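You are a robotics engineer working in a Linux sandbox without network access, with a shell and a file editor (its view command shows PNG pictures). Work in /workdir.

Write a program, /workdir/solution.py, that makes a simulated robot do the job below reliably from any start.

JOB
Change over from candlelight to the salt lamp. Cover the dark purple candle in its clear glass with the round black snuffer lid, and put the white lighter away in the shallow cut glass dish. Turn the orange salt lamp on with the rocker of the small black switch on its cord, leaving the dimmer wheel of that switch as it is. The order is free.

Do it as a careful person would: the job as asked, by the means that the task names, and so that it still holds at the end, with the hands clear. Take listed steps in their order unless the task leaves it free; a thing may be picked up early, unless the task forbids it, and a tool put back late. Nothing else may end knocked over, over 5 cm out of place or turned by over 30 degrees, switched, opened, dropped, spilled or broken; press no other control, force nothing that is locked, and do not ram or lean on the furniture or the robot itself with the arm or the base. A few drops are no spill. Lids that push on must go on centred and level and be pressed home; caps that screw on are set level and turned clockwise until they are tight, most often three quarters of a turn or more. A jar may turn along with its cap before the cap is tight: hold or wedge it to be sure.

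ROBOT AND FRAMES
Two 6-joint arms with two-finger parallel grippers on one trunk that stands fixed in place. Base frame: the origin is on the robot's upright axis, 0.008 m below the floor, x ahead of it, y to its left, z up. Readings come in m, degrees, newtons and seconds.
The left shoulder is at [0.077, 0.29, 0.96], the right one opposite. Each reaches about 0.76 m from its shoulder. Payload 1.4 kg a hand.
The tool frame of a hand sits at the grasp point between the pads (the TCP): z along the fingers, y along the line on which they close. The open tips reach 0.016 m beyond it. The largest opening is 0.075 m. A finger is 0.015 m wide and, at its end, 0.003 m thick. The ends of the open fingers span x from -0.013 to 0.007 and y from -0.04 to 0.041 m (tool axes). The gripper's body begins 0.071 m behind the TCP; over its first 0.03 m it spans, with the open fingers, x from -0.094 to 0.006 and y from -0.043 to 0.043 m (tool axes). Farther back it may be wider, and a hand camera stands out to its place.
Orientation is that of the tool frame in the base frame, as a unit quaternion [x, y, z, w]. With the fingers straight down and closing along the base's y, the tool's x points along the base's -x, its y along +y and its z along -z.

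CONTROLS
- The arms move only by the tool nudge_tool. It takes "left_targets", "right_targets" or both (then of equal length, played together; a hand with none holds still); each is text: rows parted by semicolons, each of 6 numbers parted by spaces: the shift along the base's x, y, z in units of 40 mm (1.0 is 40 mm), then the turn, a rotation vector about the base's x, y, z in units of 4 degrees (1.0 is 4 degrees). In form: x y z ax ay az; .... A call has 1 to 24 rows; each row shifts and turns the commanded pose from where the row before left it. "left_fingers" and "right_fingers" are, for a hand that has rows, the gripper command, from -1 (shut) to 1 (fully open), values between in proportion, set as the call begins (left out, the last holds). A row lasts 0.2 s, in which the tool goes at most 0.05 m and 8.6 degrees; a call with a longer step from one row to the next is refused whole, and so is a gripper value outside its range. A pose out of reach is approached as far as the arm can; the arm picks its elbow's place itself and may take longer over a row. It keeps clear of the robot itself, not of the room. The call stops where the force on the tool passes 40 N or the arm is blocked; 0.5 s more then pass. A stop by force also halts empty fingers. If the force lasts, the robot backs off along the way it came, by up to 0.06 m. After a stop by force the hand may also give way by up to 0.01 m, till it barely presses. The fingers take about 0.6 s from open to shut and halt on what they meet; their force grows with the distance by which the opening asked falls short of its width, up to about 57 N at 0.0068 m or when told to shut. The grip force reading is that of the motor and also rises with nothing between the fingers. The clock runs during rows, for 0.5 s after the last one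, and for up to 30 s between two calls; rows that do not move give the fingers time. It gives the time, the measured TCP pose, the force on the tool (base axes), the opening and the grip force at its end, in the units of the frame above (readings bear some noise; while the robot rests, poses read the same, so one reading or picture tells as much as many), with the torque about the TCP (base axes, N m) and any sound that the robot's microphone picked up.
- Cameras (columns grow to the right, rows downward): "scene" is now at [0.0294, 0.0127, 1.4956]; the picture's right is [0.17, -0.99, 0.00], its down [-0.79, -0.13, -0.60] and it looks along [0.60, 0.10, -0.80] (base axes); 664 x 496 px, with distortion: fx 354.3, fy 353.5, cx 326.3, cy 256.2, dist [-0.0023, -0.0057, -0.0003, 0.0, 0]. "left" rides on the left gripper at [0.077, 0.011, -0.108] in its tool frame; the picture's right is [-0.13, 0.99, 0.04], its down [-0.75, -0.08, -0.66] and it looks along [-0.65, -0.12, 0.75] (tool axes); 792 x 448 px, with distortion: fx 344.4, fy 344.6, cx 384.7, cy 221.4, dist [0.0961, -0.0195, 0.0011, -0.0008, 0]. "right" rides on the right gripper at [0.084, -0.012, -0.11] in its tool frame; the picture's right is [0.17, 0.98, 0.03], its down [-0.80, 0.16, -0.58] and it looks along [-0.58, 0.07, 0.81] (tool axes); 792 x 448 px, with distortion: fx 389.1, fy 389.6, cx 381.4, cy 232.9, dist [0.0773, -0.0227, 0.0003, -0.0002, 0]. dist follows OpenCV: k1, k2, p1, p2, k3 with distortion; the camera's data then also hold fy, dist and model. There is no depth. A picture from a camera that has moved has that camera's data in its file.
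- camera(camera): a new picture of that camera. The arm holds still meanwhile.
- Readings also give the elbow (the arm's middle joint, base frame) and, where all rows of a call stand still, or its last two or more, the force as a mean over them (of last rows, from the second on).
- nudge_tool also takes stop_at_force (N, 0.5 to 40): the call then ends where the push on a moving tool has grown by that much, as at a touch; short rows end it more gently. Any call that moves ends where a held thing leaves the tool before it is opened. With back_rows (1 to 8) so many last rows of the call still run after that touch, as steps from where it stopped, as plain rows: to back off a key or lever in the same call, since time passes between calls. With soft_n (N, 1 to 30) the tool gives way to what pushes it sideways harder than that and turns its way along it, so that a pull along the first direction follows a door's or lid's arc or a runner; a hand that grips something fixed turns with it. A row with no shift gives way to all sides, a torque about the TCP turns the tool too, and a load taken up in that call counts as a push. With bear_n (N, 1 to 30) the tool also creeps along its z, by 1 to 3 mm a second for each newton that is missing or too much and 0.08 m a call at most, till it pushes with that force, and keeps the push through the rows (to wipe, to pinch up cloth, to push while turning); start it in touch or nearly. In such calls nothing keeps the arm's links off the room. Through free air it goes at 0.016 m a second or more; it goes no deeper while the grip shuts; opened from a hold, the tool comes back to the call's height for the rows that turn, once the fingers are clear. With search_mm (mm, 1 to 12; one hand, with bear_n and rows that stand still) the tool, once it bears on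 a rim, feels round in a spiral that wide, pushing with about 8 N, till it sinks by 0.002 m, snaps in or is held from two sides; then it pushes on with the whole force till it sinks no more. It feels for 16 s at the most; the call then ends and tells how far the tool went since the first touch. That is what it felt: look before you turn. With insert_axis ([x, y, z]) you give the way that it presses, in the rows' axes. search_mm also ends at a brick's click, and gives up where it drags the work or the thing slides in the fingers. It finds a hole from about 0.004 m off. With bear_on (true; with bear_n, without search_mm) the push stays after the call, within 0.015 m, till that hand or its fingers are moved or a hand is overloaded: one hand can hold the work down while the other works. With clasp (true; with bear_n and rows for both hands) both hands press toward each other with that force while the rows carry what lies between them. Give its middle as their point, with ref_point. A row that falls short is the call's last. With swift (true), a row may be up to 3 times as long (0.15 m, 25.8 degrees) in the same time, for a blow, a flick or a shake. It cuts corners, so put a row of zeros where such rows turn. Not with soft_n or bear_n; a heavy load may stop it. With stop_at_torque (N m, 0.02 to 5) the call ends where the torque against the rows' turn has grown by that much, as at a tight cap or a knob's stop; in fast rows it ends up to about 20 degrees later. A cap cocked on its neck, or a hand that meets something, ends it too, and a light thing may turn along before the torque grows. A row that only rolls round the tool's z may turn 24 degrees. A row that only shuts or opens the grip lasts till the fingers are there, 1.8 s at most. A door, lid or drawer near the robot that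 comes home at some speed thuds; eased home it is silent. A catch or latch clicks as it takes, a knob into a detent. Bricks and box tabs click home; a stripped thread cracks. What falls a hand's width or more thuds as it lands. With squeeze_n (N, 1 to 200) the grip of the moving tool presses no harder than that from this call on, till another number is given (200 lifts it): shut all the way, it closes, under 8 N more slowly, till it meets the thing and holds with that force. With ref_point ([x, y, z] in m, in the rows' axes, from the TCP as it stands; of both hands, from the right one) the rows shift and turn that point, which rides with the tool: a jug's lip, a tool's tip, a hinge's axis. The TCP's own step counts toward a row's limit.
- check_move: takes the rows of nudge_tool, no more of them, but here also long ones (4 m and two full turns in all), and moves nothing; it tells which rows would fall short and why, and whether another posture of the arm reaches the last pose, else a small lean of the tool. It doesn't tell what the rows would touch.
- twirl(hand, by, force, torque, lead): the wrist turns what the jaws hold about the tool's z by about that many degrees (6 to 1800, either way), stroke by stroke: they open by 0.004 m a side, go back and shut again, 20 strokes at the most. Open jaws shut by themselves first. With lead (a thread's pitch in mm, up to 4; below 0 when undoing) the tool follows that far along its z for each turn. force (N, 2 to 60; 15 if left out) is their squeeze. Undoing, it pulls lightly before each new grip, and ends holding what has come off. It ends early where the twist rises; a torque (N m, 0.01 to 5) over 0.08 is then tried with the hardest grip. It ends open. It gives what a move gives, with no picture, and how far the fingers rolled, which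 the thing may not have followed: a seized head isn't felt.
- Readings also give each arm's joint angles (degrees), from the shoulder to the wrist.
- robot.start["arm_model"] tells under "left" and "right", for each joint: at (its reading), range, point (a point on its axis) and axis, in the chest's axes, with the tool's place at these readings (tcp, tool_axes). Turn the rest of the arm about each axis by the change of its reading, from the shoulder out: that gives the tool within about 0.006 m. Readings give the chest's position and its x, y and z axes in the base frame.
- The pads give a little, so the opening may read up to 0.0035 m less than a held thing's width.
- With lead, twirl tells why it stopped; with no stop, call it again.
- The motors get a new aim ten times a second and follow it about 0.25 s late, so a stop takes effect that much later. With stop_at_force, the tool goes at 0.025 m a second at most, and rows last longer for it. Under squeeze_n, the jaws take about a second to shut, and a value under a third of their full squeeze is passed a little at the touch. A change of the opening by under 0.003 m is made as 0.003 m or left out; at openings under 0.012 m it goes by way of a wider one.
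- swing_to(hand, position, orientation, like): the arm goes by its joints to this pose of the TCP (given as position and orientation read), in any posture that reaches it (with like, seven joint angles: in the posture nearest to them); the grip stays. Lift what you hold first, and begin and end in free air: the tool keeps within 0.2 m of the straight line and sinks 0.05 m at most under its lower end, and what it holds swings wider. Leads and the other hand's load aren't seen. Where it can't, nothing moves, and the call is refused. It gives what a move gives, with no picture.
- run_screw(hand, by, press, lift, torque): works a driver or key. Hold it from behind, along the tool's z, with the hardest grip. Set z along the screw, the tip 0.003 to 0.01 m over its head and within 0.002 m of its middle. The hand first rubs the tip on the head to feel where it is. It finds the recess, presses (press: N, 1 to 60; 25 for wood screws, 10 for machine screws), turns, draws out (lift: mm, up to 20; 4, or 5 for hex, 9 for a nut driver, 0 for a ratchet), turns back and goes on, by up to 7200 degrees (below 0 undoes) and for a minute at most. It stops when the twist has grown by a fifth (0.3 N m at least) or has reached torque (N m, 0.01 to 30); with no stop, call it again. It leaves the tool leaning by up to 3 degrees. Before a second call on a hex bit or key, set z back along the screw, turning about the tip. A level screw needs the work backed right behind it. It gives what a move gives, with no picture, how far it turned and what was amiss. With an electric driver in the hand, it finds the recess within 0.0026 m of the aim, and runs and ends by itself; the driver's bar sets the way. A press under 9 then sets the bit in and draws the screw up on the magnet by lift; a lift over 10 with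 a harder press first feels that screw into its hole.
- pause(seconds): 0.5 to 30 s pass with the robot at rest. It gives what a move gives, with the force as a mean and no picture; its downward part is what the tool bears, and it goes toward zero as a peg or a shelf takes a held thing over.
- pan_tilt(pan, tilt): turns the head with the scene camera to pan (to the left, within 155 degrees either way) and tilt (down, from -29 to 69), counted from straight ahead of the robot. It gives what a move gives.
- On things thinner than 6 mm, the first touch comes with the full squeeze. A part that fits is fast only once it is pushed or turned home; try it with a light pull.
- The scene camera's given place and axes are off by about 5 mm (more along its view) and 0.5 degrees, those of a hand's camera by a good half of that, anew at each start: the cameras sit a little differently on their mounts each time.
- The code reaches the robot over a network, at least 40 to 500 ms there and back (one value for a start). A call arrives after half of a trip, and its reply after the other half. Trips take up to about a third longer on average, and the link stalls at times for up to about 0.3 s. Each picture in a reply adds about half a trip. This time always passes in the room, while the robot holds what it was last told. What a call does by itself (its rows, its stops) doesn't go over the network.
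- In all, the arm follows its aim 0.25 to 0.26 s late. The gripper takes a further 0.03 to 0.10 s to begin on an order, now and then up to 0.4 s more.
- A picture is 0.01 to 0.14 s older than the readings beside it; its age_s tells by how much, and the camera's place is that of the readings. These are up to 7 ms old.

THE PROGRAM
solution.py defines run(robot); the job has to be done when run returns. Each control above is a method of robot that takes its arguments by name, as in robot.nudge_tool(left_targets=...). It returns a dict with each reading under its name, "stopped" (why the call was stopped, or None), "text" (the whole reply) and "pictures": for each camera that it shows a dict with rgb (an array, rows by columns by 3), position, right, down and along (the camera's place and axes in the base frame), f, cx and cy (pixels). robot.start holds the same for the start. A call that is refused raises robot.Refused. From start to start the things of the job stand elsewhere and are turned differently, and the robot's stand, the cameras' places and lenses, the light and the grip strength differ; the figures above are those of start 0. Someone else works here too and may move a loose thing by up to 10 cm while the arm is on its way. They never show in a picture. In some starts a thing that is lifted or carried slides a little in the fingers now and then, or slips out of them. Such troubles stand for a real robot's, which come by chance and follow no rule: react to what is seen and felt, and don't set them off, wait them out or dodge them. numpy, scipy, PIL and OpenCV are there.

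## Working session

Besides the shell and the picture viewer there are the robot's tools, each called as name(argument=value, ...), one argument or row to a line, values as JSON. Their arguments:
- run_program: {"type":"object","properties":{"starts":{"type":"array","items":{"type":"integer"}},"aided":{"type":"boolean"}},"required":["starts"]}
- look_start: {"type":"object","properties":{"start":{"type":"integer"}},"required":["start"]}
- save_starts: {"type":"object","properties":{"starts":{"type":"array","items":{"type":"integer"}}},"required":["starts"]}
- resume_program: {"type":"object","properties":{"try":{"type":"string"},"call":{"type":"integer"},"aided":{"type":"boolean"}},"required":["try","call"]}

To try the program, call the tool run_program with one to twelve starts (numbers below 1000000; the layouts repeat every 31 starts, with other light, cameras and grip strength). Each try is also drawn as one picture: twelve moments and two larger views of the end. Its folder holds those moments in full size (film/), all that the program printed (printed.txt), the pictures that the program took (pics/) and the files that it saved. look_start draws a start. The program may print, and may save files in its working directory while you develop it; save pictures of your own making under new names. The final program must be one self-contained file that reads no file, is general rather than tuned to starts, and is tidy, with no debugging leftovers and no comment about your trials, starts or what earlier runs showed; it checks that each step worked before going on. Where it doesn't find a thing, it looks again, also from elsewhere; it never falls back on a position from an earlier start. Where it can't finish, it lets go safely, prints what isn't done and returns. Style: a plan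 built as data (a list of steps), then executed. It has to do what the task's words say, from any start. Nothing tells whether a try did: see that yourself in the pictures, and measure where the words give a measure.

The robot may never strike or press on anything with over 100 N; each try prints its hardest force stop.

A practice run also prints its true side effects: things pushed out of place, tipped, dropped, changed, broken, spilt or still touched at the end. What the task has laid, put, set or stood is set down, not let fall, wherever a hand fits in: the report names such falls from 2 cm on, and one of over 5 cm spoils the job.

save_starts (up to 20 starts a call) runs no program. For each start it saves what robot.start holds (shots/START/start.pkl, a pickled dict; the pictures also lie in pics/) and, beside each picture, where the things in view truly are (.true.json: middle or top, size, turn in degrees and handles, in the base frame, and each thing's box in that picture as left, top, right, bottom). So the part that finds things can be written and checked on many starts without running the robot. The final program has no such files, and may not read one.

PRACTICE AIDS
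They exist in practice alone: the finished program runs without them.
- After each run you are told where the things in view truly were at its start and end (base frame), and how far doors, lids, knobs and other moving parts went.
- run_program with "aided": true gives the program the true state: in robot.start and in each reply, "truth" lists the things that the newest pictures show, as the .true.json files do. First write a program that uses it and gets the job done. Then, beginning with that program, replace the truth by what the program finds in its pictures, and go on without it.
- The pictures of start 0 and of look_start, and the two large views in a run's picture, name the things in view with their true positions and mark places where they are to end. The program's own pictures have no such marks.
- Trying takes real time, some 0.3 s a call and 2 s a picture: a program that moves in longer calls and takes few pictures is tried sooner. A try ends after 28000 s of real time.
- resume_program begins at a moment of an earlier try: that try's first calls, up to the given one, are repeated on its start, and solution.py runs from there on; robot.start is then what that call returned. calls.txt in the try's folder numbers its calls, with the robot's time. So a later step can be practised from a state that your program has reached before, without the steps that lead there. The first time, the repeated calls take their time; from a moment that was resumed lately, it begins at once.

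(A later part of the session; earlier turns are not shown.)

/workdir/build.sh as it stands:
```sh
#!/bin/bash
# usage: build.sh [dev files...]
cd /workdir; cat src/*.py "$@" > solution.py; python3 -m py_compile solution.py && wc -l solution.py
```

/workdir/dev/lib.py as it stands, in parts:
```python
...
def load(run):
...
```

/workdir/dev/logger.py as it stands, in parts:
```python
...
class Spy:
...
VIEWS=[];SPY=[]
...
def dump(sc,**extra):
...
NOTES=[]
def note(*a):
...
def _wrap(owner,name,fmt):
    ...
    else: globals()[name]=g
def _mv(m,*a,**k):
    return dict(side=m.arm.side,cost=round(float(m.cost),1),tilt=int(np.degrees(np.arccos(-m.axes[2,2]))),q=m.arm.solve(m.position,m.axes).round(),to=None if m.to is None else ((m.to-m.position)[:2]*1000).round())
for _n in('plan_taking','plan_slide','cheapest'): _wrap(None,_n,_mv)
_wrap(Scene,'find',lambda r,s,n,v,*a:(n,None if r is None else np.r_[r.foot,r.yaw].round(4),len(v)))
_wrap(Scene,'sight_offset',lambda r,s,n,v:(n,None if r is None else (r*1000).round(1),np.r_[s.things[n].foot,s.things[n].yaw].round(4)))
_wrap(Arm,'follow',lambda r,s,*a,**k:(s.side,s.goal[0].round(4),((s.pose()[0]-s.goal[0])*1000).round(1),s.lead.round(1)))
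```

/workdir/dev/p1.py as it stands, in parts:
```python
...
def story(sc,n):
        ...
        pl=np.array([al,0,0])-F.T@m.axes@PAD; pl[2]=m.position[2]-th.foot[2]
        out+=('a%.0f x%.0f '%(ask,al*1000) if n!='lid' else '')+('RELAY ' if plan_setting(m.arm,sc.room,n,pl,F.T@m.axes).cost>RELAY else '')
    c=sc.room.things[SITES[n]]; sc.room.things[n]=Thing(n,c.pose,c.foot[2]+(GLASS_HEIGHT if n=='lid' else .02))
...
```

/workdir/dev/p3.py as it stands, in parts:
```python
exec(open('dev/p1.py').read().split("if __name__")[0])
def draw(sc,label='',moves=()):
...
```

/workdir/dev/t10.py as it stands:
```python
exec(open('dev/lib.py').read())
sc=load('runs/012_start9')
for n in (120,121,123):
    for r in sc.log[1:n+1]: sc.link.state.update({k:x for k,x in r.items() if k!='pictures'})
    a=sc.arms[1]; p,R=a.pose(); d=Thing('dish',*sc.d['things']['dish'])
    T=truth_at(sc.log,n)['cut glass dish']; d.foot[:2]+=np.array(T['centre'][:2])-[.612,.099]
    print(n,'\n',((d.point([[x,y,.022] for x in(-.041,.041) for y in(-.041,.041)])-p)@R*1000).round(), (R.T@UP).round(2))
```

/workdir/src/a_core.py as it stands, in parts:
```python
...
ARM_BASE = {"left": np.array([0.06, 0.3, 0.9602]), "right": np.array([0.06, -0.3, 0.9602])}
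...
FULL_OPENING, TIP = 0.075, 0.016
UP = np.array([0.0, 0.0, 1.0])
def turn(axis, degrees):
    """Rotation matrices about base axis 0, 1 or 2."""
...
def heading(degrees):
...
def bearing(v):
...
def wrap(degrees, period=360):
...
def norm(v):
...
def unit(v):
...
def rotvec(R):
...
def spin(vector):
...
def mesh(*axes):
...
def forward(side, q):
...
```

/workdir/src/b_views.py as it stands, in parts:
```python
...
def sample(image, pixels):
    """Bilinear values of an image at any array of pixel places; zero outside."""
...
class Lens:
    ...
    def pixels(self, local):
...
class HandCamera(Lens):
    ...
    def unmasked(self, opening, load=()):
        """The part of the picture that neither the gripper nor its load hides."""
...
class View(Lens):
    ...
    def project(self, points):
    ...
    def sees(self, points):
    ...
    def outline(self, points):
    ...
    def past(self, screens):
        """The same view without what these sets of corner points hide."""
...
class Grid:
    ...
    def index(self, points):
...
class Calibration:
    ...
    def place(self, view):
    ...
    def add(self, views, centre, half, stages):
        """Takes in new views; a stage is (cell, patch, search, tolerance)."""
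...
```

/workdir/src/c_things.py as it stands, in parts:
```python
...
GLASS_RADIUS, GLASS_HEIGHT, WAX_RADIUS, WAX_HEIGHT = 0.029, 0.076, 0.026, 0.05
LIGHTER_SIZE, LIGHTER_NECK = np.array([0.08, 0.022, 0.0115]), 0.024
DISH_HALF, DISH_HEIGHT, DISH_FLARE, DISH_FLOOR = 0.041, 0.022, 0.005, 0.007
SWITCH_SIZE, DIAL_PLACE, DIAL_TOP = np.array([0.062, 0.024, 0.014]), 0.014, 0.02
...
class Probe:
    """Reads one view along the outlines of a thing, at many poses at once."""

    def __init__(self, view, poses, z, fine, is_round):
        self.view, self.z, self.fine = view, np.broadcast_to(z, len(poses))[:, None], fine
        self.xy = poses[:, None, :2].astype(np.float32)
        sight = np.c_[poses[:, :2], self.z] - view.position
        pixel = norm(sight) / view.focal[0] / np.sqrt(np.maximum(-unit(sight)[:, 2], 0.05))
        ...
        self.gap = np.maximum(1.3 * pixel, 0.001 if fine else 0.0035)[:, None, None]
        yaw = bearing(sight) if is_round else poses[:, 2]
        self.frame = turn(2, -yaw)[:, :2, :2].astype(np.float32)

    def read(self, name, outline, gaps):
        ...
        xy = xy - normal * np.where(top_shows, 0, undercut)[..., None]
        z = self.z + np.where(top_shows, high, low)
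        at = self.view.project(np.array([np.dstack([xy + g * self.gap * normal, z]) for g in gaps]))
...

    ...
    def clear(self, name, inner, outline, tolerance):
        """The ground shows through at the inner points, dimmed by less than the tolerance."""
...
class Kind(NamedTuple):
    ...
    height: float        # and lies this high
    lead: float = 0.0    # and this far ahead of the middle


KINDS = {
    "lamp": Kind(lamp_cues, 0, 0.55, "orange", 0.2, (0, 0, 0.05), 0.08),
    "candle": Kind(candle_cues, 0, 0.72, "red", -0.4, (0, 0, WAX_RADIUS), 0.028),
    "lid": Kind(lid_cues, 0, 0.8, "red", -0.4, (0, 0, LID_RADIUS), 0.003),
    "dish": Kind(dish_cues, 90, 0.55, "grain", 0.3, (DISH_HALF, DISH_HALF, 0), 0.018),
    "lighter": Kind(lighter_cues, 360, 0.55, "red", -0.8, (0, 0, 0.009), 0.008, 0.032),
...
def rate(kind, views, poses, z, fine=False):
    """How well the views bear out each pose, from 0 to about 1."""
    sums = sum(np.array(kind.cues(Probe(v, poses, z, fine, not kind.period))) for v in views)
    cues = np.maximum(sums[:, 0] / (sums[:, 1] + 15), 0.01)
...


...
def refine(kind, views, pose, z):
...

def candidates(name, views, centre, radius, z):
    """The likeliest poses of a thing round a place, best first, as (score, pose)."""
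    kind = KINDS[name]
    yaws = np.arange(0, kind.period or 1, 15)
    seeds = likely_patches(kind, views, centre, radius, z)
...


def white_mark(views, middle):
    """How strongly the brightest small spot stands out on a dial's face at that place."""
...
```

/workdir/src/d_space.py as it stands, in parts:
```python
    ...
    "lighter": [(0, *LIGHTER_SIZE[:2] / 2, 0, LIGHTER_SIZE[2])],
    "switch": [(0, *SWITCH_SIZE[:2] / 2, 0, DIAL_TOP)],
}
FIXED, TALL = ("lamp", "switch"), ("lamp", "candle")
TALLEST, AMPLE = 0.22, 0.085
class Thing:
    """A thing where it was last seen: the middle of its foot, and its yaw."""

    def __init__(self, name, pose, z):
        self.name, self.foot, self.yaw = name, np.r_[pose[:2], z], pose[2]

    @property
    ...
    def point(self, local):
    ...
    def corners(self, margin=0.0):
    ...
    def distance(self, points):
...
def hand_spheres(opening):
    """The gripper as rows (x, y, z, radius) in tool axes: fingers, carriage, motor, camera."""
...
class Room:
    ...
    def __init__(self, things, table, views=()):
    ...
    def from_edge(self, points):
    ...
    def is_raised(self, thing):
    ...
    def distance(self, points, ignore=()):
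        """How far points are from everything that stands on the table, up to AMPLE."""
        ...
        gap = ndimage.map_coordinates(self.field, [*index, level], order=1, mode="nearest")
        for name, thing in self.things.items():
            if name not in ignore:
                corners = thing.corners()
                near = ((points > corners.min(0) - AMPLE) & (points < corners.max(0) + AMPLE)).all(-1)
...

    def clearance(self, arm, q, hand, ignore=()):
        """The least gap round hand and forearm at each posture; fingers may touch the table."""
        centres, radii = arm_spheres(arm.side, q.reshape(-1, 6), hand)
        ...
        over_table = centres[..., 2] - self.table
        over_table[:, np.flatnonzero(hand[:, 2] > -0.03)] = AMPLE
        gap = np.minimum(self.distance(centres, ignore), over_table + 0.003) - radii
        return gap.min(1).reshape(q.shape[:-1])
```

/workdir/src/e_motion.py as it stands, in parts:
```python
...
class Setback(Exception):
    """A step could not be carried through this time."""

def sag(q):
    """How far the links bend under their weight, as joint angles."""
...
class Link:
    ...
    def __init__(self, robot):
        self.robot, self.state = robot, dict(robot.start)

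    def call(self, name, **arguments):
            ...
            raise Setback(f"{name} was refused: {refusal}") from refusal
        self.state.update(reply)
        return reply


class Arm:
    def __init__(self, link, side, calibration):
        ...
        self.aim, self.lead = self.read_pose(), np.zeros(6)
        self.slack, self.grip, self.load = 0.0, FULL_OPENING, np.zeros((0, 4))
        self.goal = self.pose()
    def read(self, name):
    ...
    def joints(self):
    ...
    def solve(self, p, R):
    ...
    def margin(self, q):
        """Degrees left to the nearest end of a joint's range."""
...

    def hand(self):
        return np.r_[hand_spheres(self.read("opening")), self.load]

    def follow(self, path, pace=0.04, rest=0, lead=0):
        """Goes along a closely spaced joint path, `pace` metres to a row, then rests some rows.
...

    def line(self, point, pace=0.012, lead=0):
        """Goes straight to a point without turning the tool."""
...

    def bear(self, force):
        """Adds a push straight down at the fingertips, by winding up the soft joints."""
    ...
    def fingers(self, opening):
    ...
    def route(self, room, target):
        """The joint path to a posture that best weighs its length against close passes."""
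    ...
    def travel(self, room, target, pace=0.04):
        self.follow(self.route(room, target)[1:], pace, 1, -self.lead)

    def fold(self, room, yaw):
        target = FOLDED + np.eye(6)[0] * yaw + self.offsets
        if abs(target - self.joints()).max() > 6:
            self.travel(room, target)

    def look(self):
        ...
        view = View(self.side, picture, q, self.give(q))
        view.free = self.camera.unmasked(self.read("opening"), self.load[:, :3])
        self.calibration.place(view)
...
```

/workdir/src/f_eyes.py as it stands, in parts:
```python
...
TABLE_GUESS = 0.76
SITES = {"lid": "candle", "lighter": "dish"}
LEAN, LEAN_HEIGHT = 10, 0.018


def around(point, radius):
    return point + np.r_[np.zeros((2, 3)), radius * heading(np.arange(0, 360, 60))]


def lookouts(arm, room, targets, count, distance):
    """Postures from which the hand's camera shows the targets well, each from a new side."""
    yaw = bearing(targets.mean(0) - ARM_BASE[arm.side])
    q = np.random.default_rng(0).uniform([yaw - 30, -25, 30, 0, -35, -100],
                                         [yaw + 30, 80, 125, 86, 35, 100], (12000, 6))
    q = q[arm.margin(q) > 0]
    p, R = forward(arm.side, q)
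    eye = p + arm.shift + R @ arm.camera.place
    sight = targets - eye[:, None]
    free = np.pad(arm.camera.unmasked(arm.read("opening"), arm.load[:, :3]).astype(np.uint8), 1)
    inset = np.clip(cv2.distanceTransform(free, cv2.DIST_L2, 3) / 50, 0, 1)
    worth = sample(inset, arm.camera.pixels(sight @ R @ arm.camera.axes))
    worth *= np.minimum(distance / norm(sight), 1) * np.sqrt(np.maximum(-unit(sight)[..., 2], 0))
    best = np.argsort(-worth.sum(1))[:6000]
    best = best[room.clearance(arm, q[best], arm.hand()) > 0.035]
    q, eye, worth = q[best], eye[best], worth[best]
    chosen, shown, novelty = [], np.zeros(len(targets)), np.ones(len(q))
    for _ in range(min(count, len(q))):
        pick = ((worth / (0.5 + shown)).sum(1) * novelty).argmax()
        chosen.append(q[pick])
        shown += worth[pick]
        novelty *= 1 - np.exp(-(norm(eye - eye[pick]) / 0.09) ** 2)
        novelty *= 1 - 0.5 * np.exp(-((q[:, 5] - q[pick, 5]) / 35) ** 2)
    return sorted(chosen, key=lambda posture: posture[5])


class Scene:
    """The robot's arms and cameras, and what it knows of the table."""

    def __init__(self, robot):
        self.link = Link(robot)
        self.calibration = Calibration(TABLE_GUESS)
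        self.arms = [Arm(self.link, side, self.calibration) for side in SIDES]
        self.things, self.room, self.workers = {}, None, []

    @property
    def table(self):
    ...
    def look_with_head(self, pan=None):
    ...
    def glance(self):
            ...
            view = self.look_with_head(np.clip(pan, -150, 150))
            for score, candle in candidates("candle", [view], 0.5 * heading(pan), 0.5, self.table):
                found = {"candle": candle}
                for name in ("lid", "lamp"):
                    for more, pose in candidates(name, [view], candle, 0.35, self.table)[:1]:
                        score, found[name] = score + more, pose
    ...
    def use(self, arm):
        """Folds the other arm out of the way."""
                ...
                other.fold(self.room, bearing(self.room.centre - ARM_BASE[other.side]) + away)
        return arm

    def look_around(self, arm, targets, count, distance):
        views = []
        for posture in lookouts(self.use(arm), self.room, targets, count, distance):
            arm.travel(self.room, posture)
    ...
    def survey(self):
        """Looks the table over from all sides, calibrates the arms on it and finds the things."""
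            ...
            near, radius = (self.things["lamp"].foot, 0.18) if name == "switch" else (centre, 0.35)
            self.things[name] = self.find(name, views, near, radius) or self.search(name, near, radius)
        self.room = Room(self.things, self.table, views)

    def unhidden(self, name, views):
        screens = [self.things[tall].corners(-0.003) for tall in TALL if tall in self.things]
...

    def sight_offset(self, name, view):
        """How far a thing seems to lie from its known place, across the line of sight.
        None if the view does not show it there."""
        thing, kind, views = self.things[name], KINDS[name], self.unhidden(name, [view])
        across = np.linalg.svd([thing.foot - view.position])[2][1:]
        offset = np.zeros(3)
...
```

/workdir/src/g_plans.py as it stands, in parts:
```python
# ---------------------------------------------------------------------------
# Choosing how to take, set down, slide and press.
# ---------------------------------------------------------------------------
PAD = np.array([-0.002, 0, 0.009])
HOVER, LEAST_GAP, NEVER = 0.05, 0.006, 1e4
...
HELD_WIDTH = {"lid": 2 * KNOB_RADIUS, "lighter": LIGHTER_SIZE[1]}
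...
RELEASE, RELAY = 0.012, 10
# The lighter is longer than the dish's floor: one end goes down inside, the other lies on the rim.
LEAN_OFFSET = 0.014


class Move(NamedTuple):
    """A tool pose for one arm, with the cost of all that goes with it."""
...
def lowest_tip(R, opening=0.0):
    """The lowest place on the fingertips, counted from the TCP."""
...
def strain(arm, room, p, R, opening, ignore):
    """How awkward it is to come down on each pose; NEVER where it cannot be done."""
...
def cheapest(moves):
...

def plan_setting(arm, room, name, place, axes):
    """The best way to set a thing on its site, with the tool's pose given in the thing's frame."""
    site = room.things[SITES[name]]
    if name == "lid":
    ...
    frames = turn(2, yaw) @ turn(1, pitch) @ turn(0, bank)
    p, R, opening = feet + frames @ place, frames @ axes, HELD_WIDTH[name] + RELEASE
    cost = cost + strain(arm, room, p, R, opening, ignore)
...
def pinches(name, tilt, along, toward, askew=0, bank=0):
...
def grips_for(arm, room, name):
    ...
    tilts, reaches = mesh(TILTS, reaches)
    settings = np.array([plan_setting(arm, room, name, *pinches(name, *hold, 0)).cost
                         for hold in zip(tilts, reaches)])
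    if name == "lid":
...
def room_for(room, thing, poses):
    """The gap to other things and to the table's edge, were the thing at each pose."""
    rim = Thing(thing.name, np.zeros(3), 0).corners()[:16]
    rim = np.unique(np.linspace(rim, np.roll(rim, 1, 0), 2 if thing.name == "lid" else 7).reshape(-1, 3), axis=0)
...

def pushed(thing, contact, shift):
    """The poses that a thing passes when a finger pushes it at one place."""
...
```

View /workdir/tmp.png

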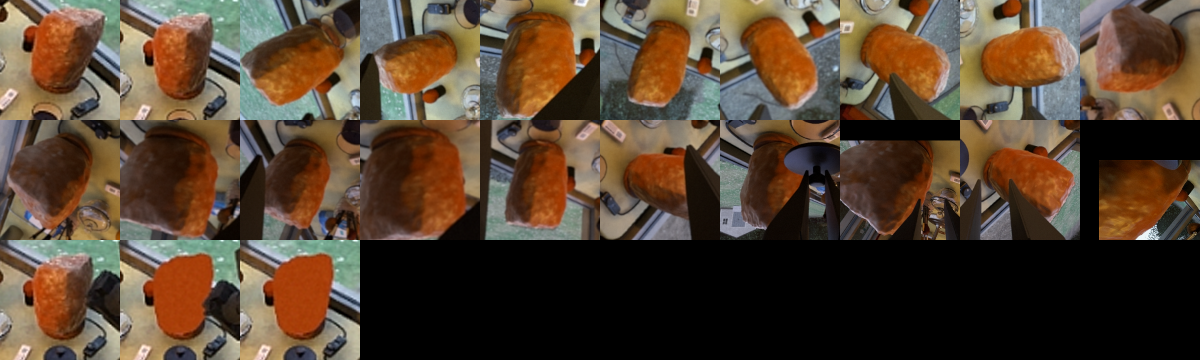

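```bash
cd /workdir && mkdir -p bak1 && cp src/*.py bak1/ && python3 - <<'E'
import re
def sub(f,a,b,n=1):
    s=open(f).read(); assert s.count(a)>=1,(f,a); open(f,'w').write(s.replace(a,b) if n==0 else s.replace(a,b,n))
c='src/c_things.py'
sub(c,"DISH_HALF, DISH_HEIGHT, DISH_FLARE, DISH_FLOOR = 0.041, 0.022, 0.005, 0.007","DISH_HALF, DISH_HEIGHT, DISH_FLARE = 0.041, 0.022, 0.005")
sub(c,"def __init__(self, view, poses, z, fine, is_round):","def __init__(self, view, kind, poses, z, fine):")
sub(c,"        self.xy = poses[:, None, :2].astype(np.float32)\n","        self.xy, self.slope = poses[:, None, :2].astype(np.float32), kind.slope\n")
sub(c,"yaw = bearing(sight) if is_round else poses[:, 2]","yaw = poses[:, 2] if kind.period else bearing(sight)")
sub(c,"z = self.z + np.where(top_shows, high, low)","z = self.z + np.where(top_shows, high, low) + self.slope * outline[:, 0]")
sub(c,"    lead: float = 0.0    # and this far ahead of the middle\n","    lead: float = 0.0    # and this far ahead of the middle\n    slope: float = 0.0   # its rise along its x, where it lies aslant\n")
sub(c,"Probe(v, poses, z, fine, not kind.period)","Probe(v, kind, poses, z, fine)")
sub(c,"def candidates(name, views","def candidates(kind, views")
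sub(c,"    kind = KINDS[name]\n    yaws","    yaws")
d='src/d_space.py'
sub(d,'''    "switch": [(0, *SWITCH_SIZE[:2] / 2, 0, DIAL_TOP)],
''','''    "switch": [(0, *SWITCH_SIZE[:2] / 2, 0, DIAL_TOP)],
    "trunk": [(0, 0.17, 0.44, 0, 0.95)],
''')
sub(d,'''    def __init__(self, name, pose, z):
        self.name, self.foot, self.yaw = name, np.r_[pose[:2], z], pose[2]
''','''    def __init__(self, name, pose=(0, 0, 0), z=0.0, slope=0.0):
        self.name, self.foot, self.yaw, self.slope = name, np.r_[pose[:2], z], pose[2], slope
''')
sub(d,"        for name, thing in self.things.items():\n            if name not in ignore:\n                corners","        for thing in [*self.things.values(), Thing(\"trunk\")]:\n            if thing.name not in ignore:\n                corners")
sub(d,'''        """The least gap round hand and forearm at each posture; fingers may touch the table."""''','''        """The least gap round hand and forearm at each posture.

        Fingers that are at work on things to be ignored may also touch the table."""''')
sub(d,"        over_table[:, np.flatnonzero(hand[:, 2] > -0.03)] = AMPLE\n","        if ignore:\n            over_table[:, np.flatnonzero(hand[:, 2] > -0.03)] = AMPLE\n")
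e='src/e_motion.py'
sub(e,'''def sag(q):''','''class Hold(NamedTuple):
    """What a hand holds, with the tool's pose in that thing's frame."""
    name: str
    position: np.ndarray
    axes: np.ndarray


def sag(q):''')
sub(e,"self.slack, self.grip, self.load = 0.0, FULL_OPENING, np.zeros((0, 4))","self.slack, self.grip, self.hold = 0.0, FULL_OPENING, None")
sub(e,'''    def hand(self):
        return np.r_[hand_spheres(self.read("opening")), self.load]
''','''    def load(self):
        """The corners of the held thing in tool axes."""
        if not self.hold:
            return np.zeros((0, 3))
        return (Thing(self.hold.name).corners() - self.hold.position) @ self.hold.axes

    def carried(self):
        """The held thing where it is now."""
        p, R = self.pose()
        frame = R @ self.hold.axes.T
        foot = p - frame @ self.hold.position
        return Thing(self.hold.name, [*foot[:2], bearing(frame[:, 0])], foot[2], frame[2, 0])

    def hand(self):
        return np.r_[hand_spheres(self.read("opening")), np.pad(self.load(), ((0, 0), (0, 1)))]
''')
s=open(e).read()
a=s.index("    def line(self"); b=s.index("    def bear(self")
s=s[:a]+'''    def way_to(self, point, axes, count):
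        """Evenly spaced poses from the goal to a new one."""
        p, R = self.goal
        share = np.linspace(0, 1, count + 1)[1:, None]
        swing = np.zeros(3) if axes is None else rotvec(axes @ R.T)
        return p + share * (point - p), spin(share * swing) @ R

    def line(self, point, axes=None, pace=0.012, lead=0):
        self.follow(self.solve(*self.way_to(point, axes, 8)), pace, lead=lead)

    def creep(self, point, axes=None):
        """Goes straight to a pose in short legs, leading each joint on by what it lags."""
        count = int(norm(point - self.goal[0]) / 0.011) + 1
        for leg, stop in enumerate(zip(*self.way_to(point, axes, count))):
            gain = 0 if leg == 0 else 0.9 if leg < count - 1 else 0.6
            lead = self.lead + gain * (self.solve(*self.goal) - self.solve(*self.pose()))
            self.line(*stop, 0.006, np.clip(lead, -1.5, 1.5) - self.lead)

    def rise(self, height):
        self.line(self.goal[0] + height * UP, lead=-self.lead)

'''+s[b:]
s=s.replace('''        self.follow(self.route(room, target)[1:], pace, 1, -self.lead)
''','''        try:
            self.follow(self.route(room, target)[1:], pace, 1, -self.lead)
        except Setback:
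            if self.hold or room.clearance(self, self.joints(), self.hand()) < 0.025:
                raise
            self.follow(self.route(room, target)[1:], pace / 2, 1, -self.lead)
''').replace('self.load[:, :3]','self.load()')
open(e,'w').write(s)

f='src/f_eyes.py'; s=open(f).read()
a=s.index("SITES ="); b=s.index("class Scene")
s=s[:a]+'''SITES = {"lid": "candle", "lighter": "dish"}
# The lighter is longer than the dish's floor: one end goes down inside, the other lies on the rim.
LEAN, LEAN_HEIGHT, LEAN_OFFSET = 10, 0.018, 0.014
# How a thing can lie on its site, as (height, slope).
SEATS = {"lid": [(GLASS_HEIGHT, 0)],
         "lighter": [(DISH_HEIGHT, 0), (LEAN_HEIGHT, np.radians(LEAN)), (LEAN_HEIGHT, -np.radians(LEAN))]}


def around(point, radius):
    return point + np.r_[np.zeros((2, 3)), radius * heading(np.arange(0, 360, 60))]


def vantage(arm, q, targets, screens, border):
    """The place of the hand's camera at each posture, and how freely it shows each target."""
    p, R = forward(arm.side, q)
    eye = p + arm.shift + R @ arm.camera.place
    sight = targets - eye[:, None]
    free = np.pad(arm.camera.unmasked(arm.read("opening"), arm.load()).astype(np.uint8), 1)
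    inset = np.clip(cv2.distanceTransform(free, cv2.DIST_L2, 3) / border, 0, 1)
    worth = sample(inset, arm.camera.pixels(sight @ R @ arm.camera.axes))
    for screen in screens:
        rays = np.linspace(targets - 0.05 * sight, targets - 0.6 * sight, 8)
        worth *= screen.distance(rays).min(0) > 0.003
    return eye, worth


def lookouts(arm, room, targets, screens, count, distance):
    """Postures from which the hand's camera shows the targets well, each from a new side."""
    yaw = bearing(targets.mean(0) - ARM_BASE[arm.side])
    q = np.random.default_rng(arm.link.calls).uniform([yaw - 30, -25, 30, 0, -35, -100],
                                                      [yaw + 30, 80, 125, 86, 35, 100], (100000, 6))
    p, R = forward(arm.side, q)
    usable = (arm.margin(q) > 0) & ((p + R @ arm.camera.place)[:, 2] > targets[:, 2].mean() + 0.14)
    if arm.hold:
        usable &= (R[:, 2] @ arm.hold.axes[2] > 0.8) & (room.from_edge(p) > 0.04)
    q = q[usable][:9000]
    eye, worth = vantage(arm, q, targets, screens, 50)
    sight = targets - eye[:, None]
    worth *= np.minimum(distance / norm(sight), 1) * np.sqrt(np.maximum(-unit(sight)[..., 2], 0))
    best = np.argsort(-worth.sum(1))[:6000]
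    best = best[room.clearance(arm, q[best], arm.hand()) > 0.035]
    q, eye, worth = q[best], eye[best], worth[best]
    chosen, shown, novelty = [], np.zeros(len(targets)), np.ones(len(q))
    for _ in range(min(count, len(q))):
        pick = ((worth / (0.5 + shown)).sum(1) * novelty).argmax()
        chosen.append(q[pick])
        shown += worth[pick]
        novelty *= 1 - np.exp(-(norm(eye - eye[pick]) / 0.09) ** 2)
        novelty *= 1 - 0.5 * np.exp(-((q[:, 5] - q[pick, 5]) / 35) ** 2)
    return sorted(chosen, key=lambda posture: posture[5])


def last_lookout(arm, room, thing, screens, posture):
    """A posture close to the given one from which the hand's camera shows most of a thing."""
    changes = np.random.default_rng(0).normal(0, [2, 6, 10, 8, 3, 4], (3000, 6))
    q = posture + changes * np.linspace(0, 1, len(changes))[:, None]
    worth = vantage(arm, q, thing.corners(0.004), screens, 12)[1].mean(1)
    worth -= 4 * norm(forward(arm.side, q)[0] - forward(arm.side, posture)[0]) + norm(q - posture) / 200
    worth -= 15 * np.maximum(0.03 - room.clearance(arm, q, arm.hand()), 0) + (arm.margin(q) < 0)
    return q[worth.argmax()]


'''+s[b:]
s=s.replace('candidates("candle", [view]','candidates(KINDS["candle"], [view]').replace('candidates(name, [view]','candidates(KINDS[name], [view]')
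s=s.replace('''    def look_around(self, arm, targets, count, distance):
        views = []
        for posture in lookouts(self.use(arm), self.room, targets, count, distance):''','''    def look_around(self, arm, targets, count, distance, screens=()):
        views = []
        for posture in lookouts(self.use(arm), self.room, targets, screens, count, distance):''')
s=s.replace("        self.things, self.room, self.workers = {}, None, []\n","        self.things, self.unsure, self.room = {}, set(), None\n        self.workers, self.active = [], None\n")
s=s.replace("+ away)\n        return arm","+ away)\n        self.active = arm\n        return arm")
s=s.replace("self.search(name, near, radius)\n        self.room","self.search(name, near)\n        self.room")
a=s.index("    def unhidden"); b=s.index("    def sight_offset")
s=s[:a]+'''    def screens(self, name):
        """The tall things behind which the named one may be hidden."""
        if name in TALL + ("lid",):
            return []
        return [self.things[tall] for tall in TALL if tall in self.things]

    def unhidden(self, name, views):
        return [view.past([thing.corners(-0.003) for thing in self.screens(name)]) for view in views]

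    def is_vacant(self, name, pose):
        """Whether there is table at a place, with no other thing on it."""
        foot = np.r_[pose[:2], self.table]
        return self.room.from_edge(foot) >= 0 and all(
            thing.distance(foot) > 0.005 for other, thing in self.things.items()
            if other != name and other not in self.unsure and thing.foot[2] < self.table + 0.003)

    def find(self, name, views, near, radius):
        """The thing as the views show it round a place, on the table or on its site; else None."""
        views, kind = self.unhidden(name, views), KINDS[name]
        found = [(score, pose, self.table, kind)
                 for score, pose in candidates(kind, views, near, radius, self.table)
                 if self.is_vacant(name, pose)]
        for height, slope in SEATS.get(name, []):
            site, z, seated = self.things[SITES[name]], self.table + height, kind._replace(slope=slope)
            found += [(*entry, z, seated) for entry in candidates(seated, views, site.foot, 0.03, z)]
        score, pose, z, kind = max(found, key=lambda entry: entry[0], default=(0, None, None, kind))
        if score < kind.least:
            return None
        thing = Thing(name, refine(kind, views, pose, z), z, kind.slope)
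        if name == "switch":
            marks = [white_mark(views, thing.point([x, 0, DIAL_TOP])) for x in (DIAL_PLACE, -DIAL_PLACE)]
            thing.yaw += 180 * np.argmax(marks)
        return thing

    def inspect(self, name, near):
        """The thing as close views from several sides show it round a place; else None."""
        views = self.look_around(self.active, around(near, 0.04), 3, 0.2, self.screens(name))
        return self.find(name, views, near, 0.06) if views else None

    def search(self, name, near):
        """Looks for a thing from new places, over ever more of the table."""
        views = [self.look_with_head()]
        for spread in (0.09, 0.16, 0.24):
            for arm in sorted(self.workers, key=lambda arm: arm is not self.active):
                if arm is self.active or not self.active.hold:
                    views += self.look_around(arm, around(near, spread), 3, 0.3, self.screens(name))
                    guess = self.find(name, views, near, spread + 0.06)
                    if guess and (thing := self.inspect(name, guess.foot)):
                        return thing
        raise Setback(f"the {name} is nowhere in sight")

    def locate(self, name):
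        """A thing at its present place; it is looked at afresh if it may have moved."""
        if name in self.unsure:
            near = self.things[name].foot
            self.things[name] = self.inspect(name, near) or self.search(name, near)
            self.unsure.remove(name)
        return self.things[name]

'''+s[b:]
s=s.replace('''        thing, kind, views = self.things[name], KINDS[name], self.unhidden(name, [view])
''','''        thing, views = self.things[name], self.unhidden(name, [view])
        kind = KINDS[name]._replace(slope=thing.slope)
''')
s=s.rstrip('\n')+'''

    def lamp_glows(self):
        """Lit from within, the salt shows neither shade nor mottling."""
        points = self.things["lamp"].point(np.stack(mesh(
            [-0.02, 0, 0.02], [-0.02, 0, 0.02], np.linspace(0.04, 0.14, 11)), 1))
        view = self.look_with_head()
        if view.sees(points).mean() < 0.9:
            self.use(None)
            view = self.look_with_head()
        if view.sees(points).mean() < 0.3:
            raise Setback("the lamp is hidden")
        low, high = np.percentile(sample(view.light, view.project(points[view.sees(points)])), [15, 85])
        return high < 1.12 * low


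'''
open(f,'w').write(s)
sub(e,"self.robot, self.state = robot, dict(robot.start)","self.robot, self.state, self.calls = robot, dict(robot.start), 0")
sub(e,"        self.state.update(reply)\n","        self.state.update(reply)\n        self.calls += 1\n")

g='src/g_plans.py'
sub(g,"# The lighter is longer than the dish's floor: one end goes down inside, the other lies on the rim.\nLEAN_OFFSET = 0.014\n","")
sub(g,'''def plan_setting(arm, room, name, place, axes):
    """The best way to set a thing on its site, with the tool's pose given in the thing's frame."""
    site = room.things[SITES[name]]''','''def plan_setting(arm, room, hold):
    """The best way to set a thing on its site."""
    name, site = hold.name, room.things[SITES[hold.name]]''')
sub(g,"feet + frames @ place, frames @ axes,","feet + frames @ hold.position, frames @ hold.axes,")
sub(g,'''plan_setting(arm, room, name, *pinches(name, *hold, 0)).cost
                         for hold in zip(tilts, reaches)''','''plan_setting(arm, room, Hold(name, *pinches(name, tilt, reach, 0))).cost
                         for tilt, reach in zip(tilts, reaches)''')
sub(g,"Thing(thing.name, np.zeros(3), 0).corners()","Thing(thing.name).corners()")
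sub(g,'''def pushed(thing''','''def plan_parking(arm, choices, room):
    """The best way to set the held thing on the table, to be taken afresh from there."""
    thing = arm.carried()
    spots, worth = handy_poses(choices, room, thing)
    if not len(spots):
        return cheapest([])
    worth += np.maximum(0.025 - room_for(room, thing, spots), 0) / 0.004
    spot, yaw = mesh(np.argsort(worth)[:300], np.arange(0, 360, 10 if thing.name == "lid" else 180))
    frames, opening = turn(2, spots[spot, 2] + yaw), HELD_WIDTH[thing.name] + RELEASE
    p, R = spots[spot] * [1, 1, 0] + room.table * UP + frames @ arm.hold.position, frames @ arm.hold.axes
    cost = worth[spot] + strain(arm, room, p, R, opening, (thing.name,))
    return Move(cost.min(), arm, p[cost.argmin()], R[cost.argmin()], opening)


def pushed(thing''')
sub(g,"set down, slide and press","set down, push and press")
E
cat > src/h_job.py <<'E'
# ---------------------------------------------------------------------------
# The job.
# ---------------------------------------------------------------------------

AWKWARD = 12
ROCKER_TOP, ROCKER_SPOTS = 0.0165, (-0.022, -0.019, -0.0245)


def hover_over(scene, move, name):
    """Goes over a pose, with a last look at the named thing on the way.

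    Returns the shift by which that look corrects the thing's place."""
    if move.cost >= NEVER:
        raise Setback(f"the {name} is out of reach")
    arm, known = scene.use(move.arm), scene.things[name]
    if not arm.hold and abs(arm.grip - move.opening) > 0.002:
        arm.fingers(move.opening)
    posture = arm.solve(move.position + HOVER * UP, move.axes)
    arm.travel(scene.room, last_lookout(arm, scene.room, known, scene.screens(name), posture))
    shift = scene.sight_offset(name, arm.look())
    if shift is None and name not in FIXED:
        scene.unsure.add(name)
        if norm(scene.locate(name).foot - known.foot) > 0.005:
            raise Setback(f"the {name} is no longer where it was")
    arm.travel(scene.room, posture, 0.02)
    return scene.things[name].foot - known.foot if shift is None else shift


def touch_down(arm, position):
    """Lowers the tool till it rests lightly at a position."""
    arm.creep(position + 0.005 * UP)
    arm.line(position - 0.003 * UP, pace=0.004)


def push(scene, name, move):
    arm, (position, axes, pose) = move.arm, move.end
    shift = hover_over(scene, move, name)
    scene.unsure.add(name)
    arm.creep(move.position + shift)
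    arm.creep(position + shift, axes)
    scene.things[name] = Thing(name, pose, scene.table)
    arm.line(arm.goal[0] + 0.005 * unit(move.position - position))
    arm.rise(HOVER)


def still_holds(arm):
    return abs(arm.read("opening") - HELD_WIDTH[arm.hold.name]) < 0.6 * HELD_WIDTH[arm.hold.name]


def take(scene, name, move):
    arm = move.arm
    position = move.position + hover_over(scene, move, name)
    thing = scene.things[name]
    scene.unsure.add(name)
    touch_down(arm, position + (0.002 * UP if name == "lid" else 0))
    arm.fingers(0)
    p, R = arm.pose()
    yaw = thing.yaw + wrap(bearing(np.cross(R[:, 1], UP)) - thing.yaw, 180)
    pad = (move.position + p - position + R @ PAD - thing.foot) @ turn(2, yaw)
    axes = turn(2, -yaw) @ R
    arm.hold = Hold(name, pad * [1, 0, 1] - axes @ PAD, axes)
    del scene.things[name]
    if still_holds(arm):
        arm.rise(HOVER)
    if not still_holds(arm):
        raise Setback(f"the fingers do not hold the {name}")


def let_go(scene, arm):
    thing, arm.hold = arm.carried(), None
    scene.things[thing.name] = thing
    arm.fingers(HELD_WIDTH[thing.name] + RELEASE)
    arm.rise(HOVER)


def park(scene, arm):
    """Sets the held thing on a free part of the table."""
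    choices = {worker: grips_for(worker, scene.room, arm.hold.name) for worker in scene.workers}
    move = plan_parking(arm, choices, scene.room)
    if move.cost >= NEVER:
        raise Setback(f"there is no room to set the {arm.hold.name} down")
    arm.travel(scene.room, arm.solve(move.position + HOVER * UP, move.axes))
    touch_down(arm, move.position)
    let_go(scene, arm)


def put(scene, name):
    """Brings a thing to its site, or at least to where it is easier to take."""
    thing, room = scene.locate(name), scene.room
    choices = {arm: grips_for(arm, room, name) for arm in scene.workers}
    move = plan_taking(choices, room, thing)
    if move.cost > AWKWARD and not room.is_raised(thing):
        shove = plan_push(choices, room, thing)
        if shove.cost < min(move.cost - 1, NEVER):
            return push(scene, name, shove)
    take(scene, name, move)
    return deliver(scene, move.arm)


def deliver(scene, arm):
    """Sets the held thing on its site, or on the table if this hold does not allow that."""
    site = scene.locate(SITES[arm.hold.name])
    move = plan_setting(arm, scene.room, arm.hold)
    if move.cost > RELAY + 4:
        return park(scene, arm)
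    position = move.position + hover_over(scene, move, site.name)
    if not still_holds(arm):
        raise Setback(f"the {arm.hold.name} has slipped away")
    touch_down(arm, position)
    return let_go(scene, arm)


def put_away(scene, name, attempt):
    if scene.active and scene.active.hold:
        deliver(scene, scene.active)
    else:
        put(scene, name)


def is_put_away(scene, name):
    if name not in scene.things:
        return False
    site, thing = scene.locate(SITES[name]), scene.locate(name)
    off_centre = norm((thing.foot - site.foot)[:2])
    if name == "lid":
        return scene.room.is_raised(thing) and off_centre < 0.005
    return thing.slope != 0 and off_centre < 0.021


def press_rocker(scene, name, attempt):
    """Bears down on the rocker's outer end, harder and harder, till it clicks over."""
    spot = [ROCKER_SPOTS[attempt % len(ROCKER_SPOTS)], 0, ROCKER_TOP]
    move = plan_press(scene.workers, scene.room, scene.locate(name).point(spot))
    arm, position = move.arm, move.position + hover_over(scene, move, name)
    touch_down(arm, position + 0.001 * UP)
    lead, tip = arm.lead, lowest_tip(move.axes) @ move.axes
    for force in [1.5] * 6 + [3] * 7:
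        clicked = arm.bear(force).get("heard")
        p, R = arm.pose()
        drift = p + R @ tip - position - move.axes @ tip
        if clicked or norm(drift[:2]) > 0.006 or drift[2] < -0.009:
            break
    arm.line(arm.goal[0], lead=lead - arm.lead)
    arm.rise(HOVER)


def is_lit(scene, name):
    return scene.lamp_glows()


def recover(scene):
    """After a setback: notes what has left the fingers, and lifts the hand clear."""
    arm = scene.active
    if arm and arm.hold and not still_holds(arm):
        thing, arm.hold = arm.carried(), None
        scene.things[thing.name] = Thing(thing.name, thing.pose, scene.table)
        arm.fingers(min(arm.read("opening") + RELEASE, FULL_OPENING))
    if arm and scene.room.clearance(arm, arm.joints(), arm.hand()) < 0.02:
        arm.rise(HOVER)


class Step(NamedTuple):
    title: str
    thing: str
    act: Callable
    is_done: Callable
    attempts: int


PLAN = [
    Step("put the lighter in the dish", "lighter", put_away, is_put_away, 12),
    Step("turn the lamp on", "switch", press_rocker, is_lit, 3),
    Step("cover the candle", "lid", put_away, is_put_away, 8),
]


def guarded(action, *arguments):
    """The action's result, or None after a setback."""
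    try:
        return action(*arguments)
    except Setback as setback:
        print(f"Setback: {setback}")
        return None


def carry_out(scene, step):
    """Works at a step till it is seen to be done."""
    for attempt in range(step.attempts):
        try:
            if step.is_done(scene, step.thing):
                return True
            step.act(scene, step.thing, attempt)
        except Setback as setback:
            print(f"Setback: {setback}")
            guarded(recover, scene)
    if scene.active and scene.active.hold:
        guarded(park, scene, scene.active)
    return guarded(step.is_done, scene, step.thing)


def work(scene):
    scene.survey()
    done = [carry_out(scene, step) for step in PLAN]
    guarded(scene.use, None)
    for step, ok in zip(PLAN, done):
        if not ok:
            print(f"Not done: {step.title}")
E
grep -n "white_mark" -B3 -A3 dev/x3.py dev/x2.py dev/t9.py dev/t10.py dev/t8.py 2>/dev/null | grep white_mark; ls runs/019_start9; cat dev/x1.py
```

```text
dev/x2.py:8:        if white_mark(V,sw.point([.014,0,DIAL_TOP]))<white_mark(V,sw.point([-.014,0,DIAL_TOP])): sw.yaw+=180
dev/t9.py:6:    print(run[-2:],[round(float(white_mark(V,t.point([s*.015,0,DIAL_TOP]))),2) for s in(1,-1)],end='; ')
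calls.txt
film
film.png
log.pkl
pics
printed.txt
solution.py
def run(robot):
    SPY.append(Spy(robot)); sc=Scene(SPY[0])
    try: sc.survey()
    finally: dump(sc)
```

```bash
cd /workdir && python3 - <<'E'
s=open('dev/logger.py').read()
a=s.index("def _mv(")
s=s[:a]+'''def _mv(m,*a,**k):
    if m.cost>=NEVER: return 'NONE'
    return dict(side=m.arm.side[0],cost=round(float(m.cost),1),tilt=int(np.degrees(np.arccos(-m.axes[2,2]))),q=m.arm.solve(m.position,m.axes).round(),end=None if m.end is None else m.end[2].round(3))
for _n in('plan_taking','plan_push','plan_press','plan_parking'): _wrap(None,_n,_mv)
_wrap(None,'plan_setting',lambda m,arm,room,hold:_mv(m) if hold is arm.hold else None)
_wrap(Scene,'find',lambda r,s,n,v,*a:(n,None if r is None else np.r_[r.foot.round(4),round(r.yaw,1),round(r.slope,3)],len(v),None if r is None else round(float(rate(KINDS[n]._replace(slope=r.slope),s.unhidden(n,v),r.pose[None],r.foot[2])[0]),2)))
_wrap(Scene,'sight_offset',lambda r,s,n,v:(n,None if r is None else (r*1000).round(1)))
_wrap(Scene,'lamp_glows',lambda r,s:bool(r))
_wrap(Arm,'follow',lambda r,s,*a,**k:(s.side,s.goal[0].round(4),((s.pose()[0]-s.goal[0])*1000).round(1),s.lead.round(1))+((s.carried().point([0,0,.013 if s.hold.name=='lid' else .006]).round(4),) if s.hold else ()))
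_wrap(Arm,'fingers',lambda r,s,o:(round(o,3),float(r)) if o==0 and r>.002 else None)
def _sb(s,*a): note('SETBACK',a); Exception.__init__(s,*a)
Setback.__init__=_sb
'''
open('dev/logger.py','w').write(s)
s=open('dev/p1.py').read().replace("plan_setting(m.arm,sc.room,n,pl,F.T@m.axes)","plan_setting(m.arm,sc.room,Hold(n,pl,F.T@m.axes))"); open('dev/p1.py','w').write(s)
E
cat > dev/run.py <<'E'
def run(robot):
    import traceback
    SPY.append(Spy(robot)); sc=Scene(SPY[0])
    try: work(sc)
    except Exception: traceback.print_exc()
    finally: dump(sc,notes=NOTES); print(len(SPY[0].log),'calls',len(VIEWS),'views',round(_tm.process_time()),'cpu s')
E
./build.sh dev/logger.py dev/run.py
```

```text
1816 solution.py
```

run_program(
  starts=[9,20],
  aided=true,
)

```text
start 9: the program ran to its end; ended at 831 s after 451 calls; force stops 0; side effects: none; picture: runs/020_start9/film.png
truly, at the start (base frame, m): candle snuffer lid middle [0.508, 0.026, 0.768], turned -89.0 degrees; glass candle middle [0.633, -0.107, 0.793], turned -11.0 degrees; lighter middle [0.708, -0.031, 0.761], turned 152.0 degrees; cut glass dish middle [0.612, 0.099, 0.766], turned -149.0 degrees; salt lamp switch middle [0.738, -0.208, 0.77], turned to -12.0 degrees (shut -12.0, open 12.0); lipstick cap middle [0.424, 0.12, 0.805], turned -169.0 degrees; lipstick cap middle [0.46, 0.09, 0.805], turned -149.0 degrees; lipstick middle [0.424, 0.12, 0.788], turned -169.0 degrees; lipstick middle [0.46, 0.09, 0.788], turned -149.0 degrees; lipstick cap middle [0.518, 0.192, 0.805], turned 180.0 degrees; lipstick middle [0.518, 0.192, 0.788], turned 180.0 degrees; palette lid middle [0.598, 0.238, 0.766], turned to -0.0 degrees (shut 0.0, open 135.0); eyeshadow palette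 middle [0.598, 0.238, 0.759], turned -82.0 degrees; eyeshadow pot lid middle [0.661, 0.187, 0.775], turned -137.0 degrees; eyeshadow pot middle [0.661, 0.187, 0.766], turned -137.0 degrees; lighter button middle [0.678, -0.008, 0.761], slid to -0.0 (shut 0.0, open 0.004)
truly, at the end (base frame, m): candle snuffer lid middle [0.629, -0.108, 0.844], turned -85.0 degrees; glass candle middle [0.634, -0.107, 0.793], turned -11.0 degrees; lighter middle [0.61, 0.096, 0.783], turned -114.0 degrees; cut glass dish middle [0.611, 0.099, 0.766], turned -150.0 degrees; salt lamp switch middle [0.738, -0.208, 0.77], turned to 12.0 degrees (shut -12.0, open 12.0); lipstick cap middle [0.424, 0.12, 0.805], turned -169.0 degrees; lipstick middle [0.424, 0.12, 0.788], turned -169.0 degrees; lipstick cap middle [0.518, 0.192, 0.805], turned 180.0 degrees; lipstick cap middle [0.46, 0.09, 0.805], turned -149.0 degrees; lipstick middle [0.518, 0.192, 0.788], turned 180.0 degrees; lipstick middle [0.46, 0.09, 0.788], turned -149.0 degrees; palette lid middle [0.598, 0.238, 0.766], turned to -0.0 degrees (shut 0.0, open 135.0); eyeshadow palette middle [0.598, 0.238, 0.759], turned -82.0 degrees
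truly, parts that move: salt lamp switch turns from -12 (shut) to 12 (open) degrees: -12 at the start, -12 to 12 on the way, 12 at the end; palette lid turns from 0 (shut) to 135 (open) degrees: -0 at the start, -0 to -0 on the way, -0 at the end; lighter button slides from 0 (shut) to 4 (open) mm: -0 at the start, -0 to -0 on the way, -0 at the end; dimmer dial turns from -120 (shut) to 120 (open) degrees: 120 at the start, 120 to 120 on the way, 120 at the end
Setback: the dish is no longer where it was
Setback: the lid is no longer where it was
Setback: the right arm was stopped: stopped in row 4 (right hand): the held thing left the tool; the commanded pose is now the measured one
Not done: put the lighter in the dish
452 calls 100 views 48 cpu s

start 20: the program ran to its end; ended at 186 s after 104 calls; force stops 0; side effects: none; picture: runs/020_start20/film.png
truly, at the start (base frame, m): candle snuffer lid middle [0.406, -0.425, 0.78], turned 83.0 degrees; glass candle middle [0.28, -0.561, 0.805], turned -32.0 degrees; lighter middle [0.394, -0.584, 0.773], turned 1.0 degrees; cut glass dish middle [0.296, -0.409, 0.778], turned 82.0 degrees; lipstick cap middle [0.344, -0.315, 0.816], turned -153.0 degrees; lipstick middle [0.344, -0.315, 0.8], turned -153.0 degrees; lipstick cap middle [0.365, -0.262, 0.816], turned 177.0 degrees; lipstick cap middle [0.409, -0.303, 0.816], turned -152.0 degrees; lipstick middle [0.365, -0.262, 0.8], turned 177.0 degrees; lipstick middle [0.409, -0.303, 0.8], turned -152.0 degrees; eyeshadow pot lid middle [0.488, -0.441, 0.787], turned -151.0 degrees; eyeshadow pot middle [0.488, -0.441, 0.778], turned -151.0 degrees; palette lid middle [0.511, -0.317, 0.778], turned to -0.0 degrees (shut 0.0, open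 135.0); eyeshadow palette middle [0.511, -0.317, 0.771], turned -140.0 degrees; makeup sponge middle [0.507, -0.519, 0.786]; nail polish cap middle [0.55, -0.477, 0.804], turned 162.0 degrees
truly, at the end (base frame, m): candle snuffer lid middle [0.281, -0.562, 0.856], turned 47.0 degrees; glass candle middle [0.28, -0.561, 0.805], turned -32.0 degrees; lighter middle [0.287, -0.396, 0.791], turned -54.0 degrees; cut glass dish middle [0.294, -0.406, 0.778], turned 81.0 degrees; salt lamp switch middle [0.266, -0.745, 0.781], turned to 12.0 degrees (shut -12.0, open 12.0); lighter button middle [0.304, -0.429, 0.784], slid to -0.0 (shut 0.0, open 0.004); dimmer dial middle [0.269, -0.714, 0.785], turned to 120.0 degrees (shut -120.0, open 120.0); cord switch middle [0.267, -0.729, 0.774], turned 85.0 degrees; lipstick cap middle [0.344, -0.315, 0.816], turned -153.0 degrees; salt lamp middle [0.365, -0.757, 0.864], turned 84.0 degrees; lipstick middle [0.344, -0.315, 0.8], turned -153.0 degrees; salt lamp lead middle [0.294, -0.786, 0.772]; lipstick cap middle [0.365, -0.262, 0.816], turned 177.0 degrees; lipstick cap middle [0.409, -0.303, 0.816], turned -152.0 degrees; lipstick middle [0.365, -0.262, 0.8], turned 177.0 degrees; lipstick middle [0.409, -0.303, 0.8], turned -152.0 degrees
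truly, parts that move: palette lid turns from 0 (shut) to 135 (open) degrees: -0 at the start, -0 to -0 on the way, -0 at the end; lighter button slides from 0 (shut) to 4 (open) mm: -0 at the start, -0 to -0 on the way, -0 at the end; salt lamp switch turns from -12 (shut) to 12 (open) degrees: -12 at the start, -12 to 12 on the way, 12 at the end; dimmer dial turns from -120 (shut) to 120 (open) degrees: 120 at the start, 120 to 120 on the way, 120 at the end
105 calls 24 views 11 cpu s
```

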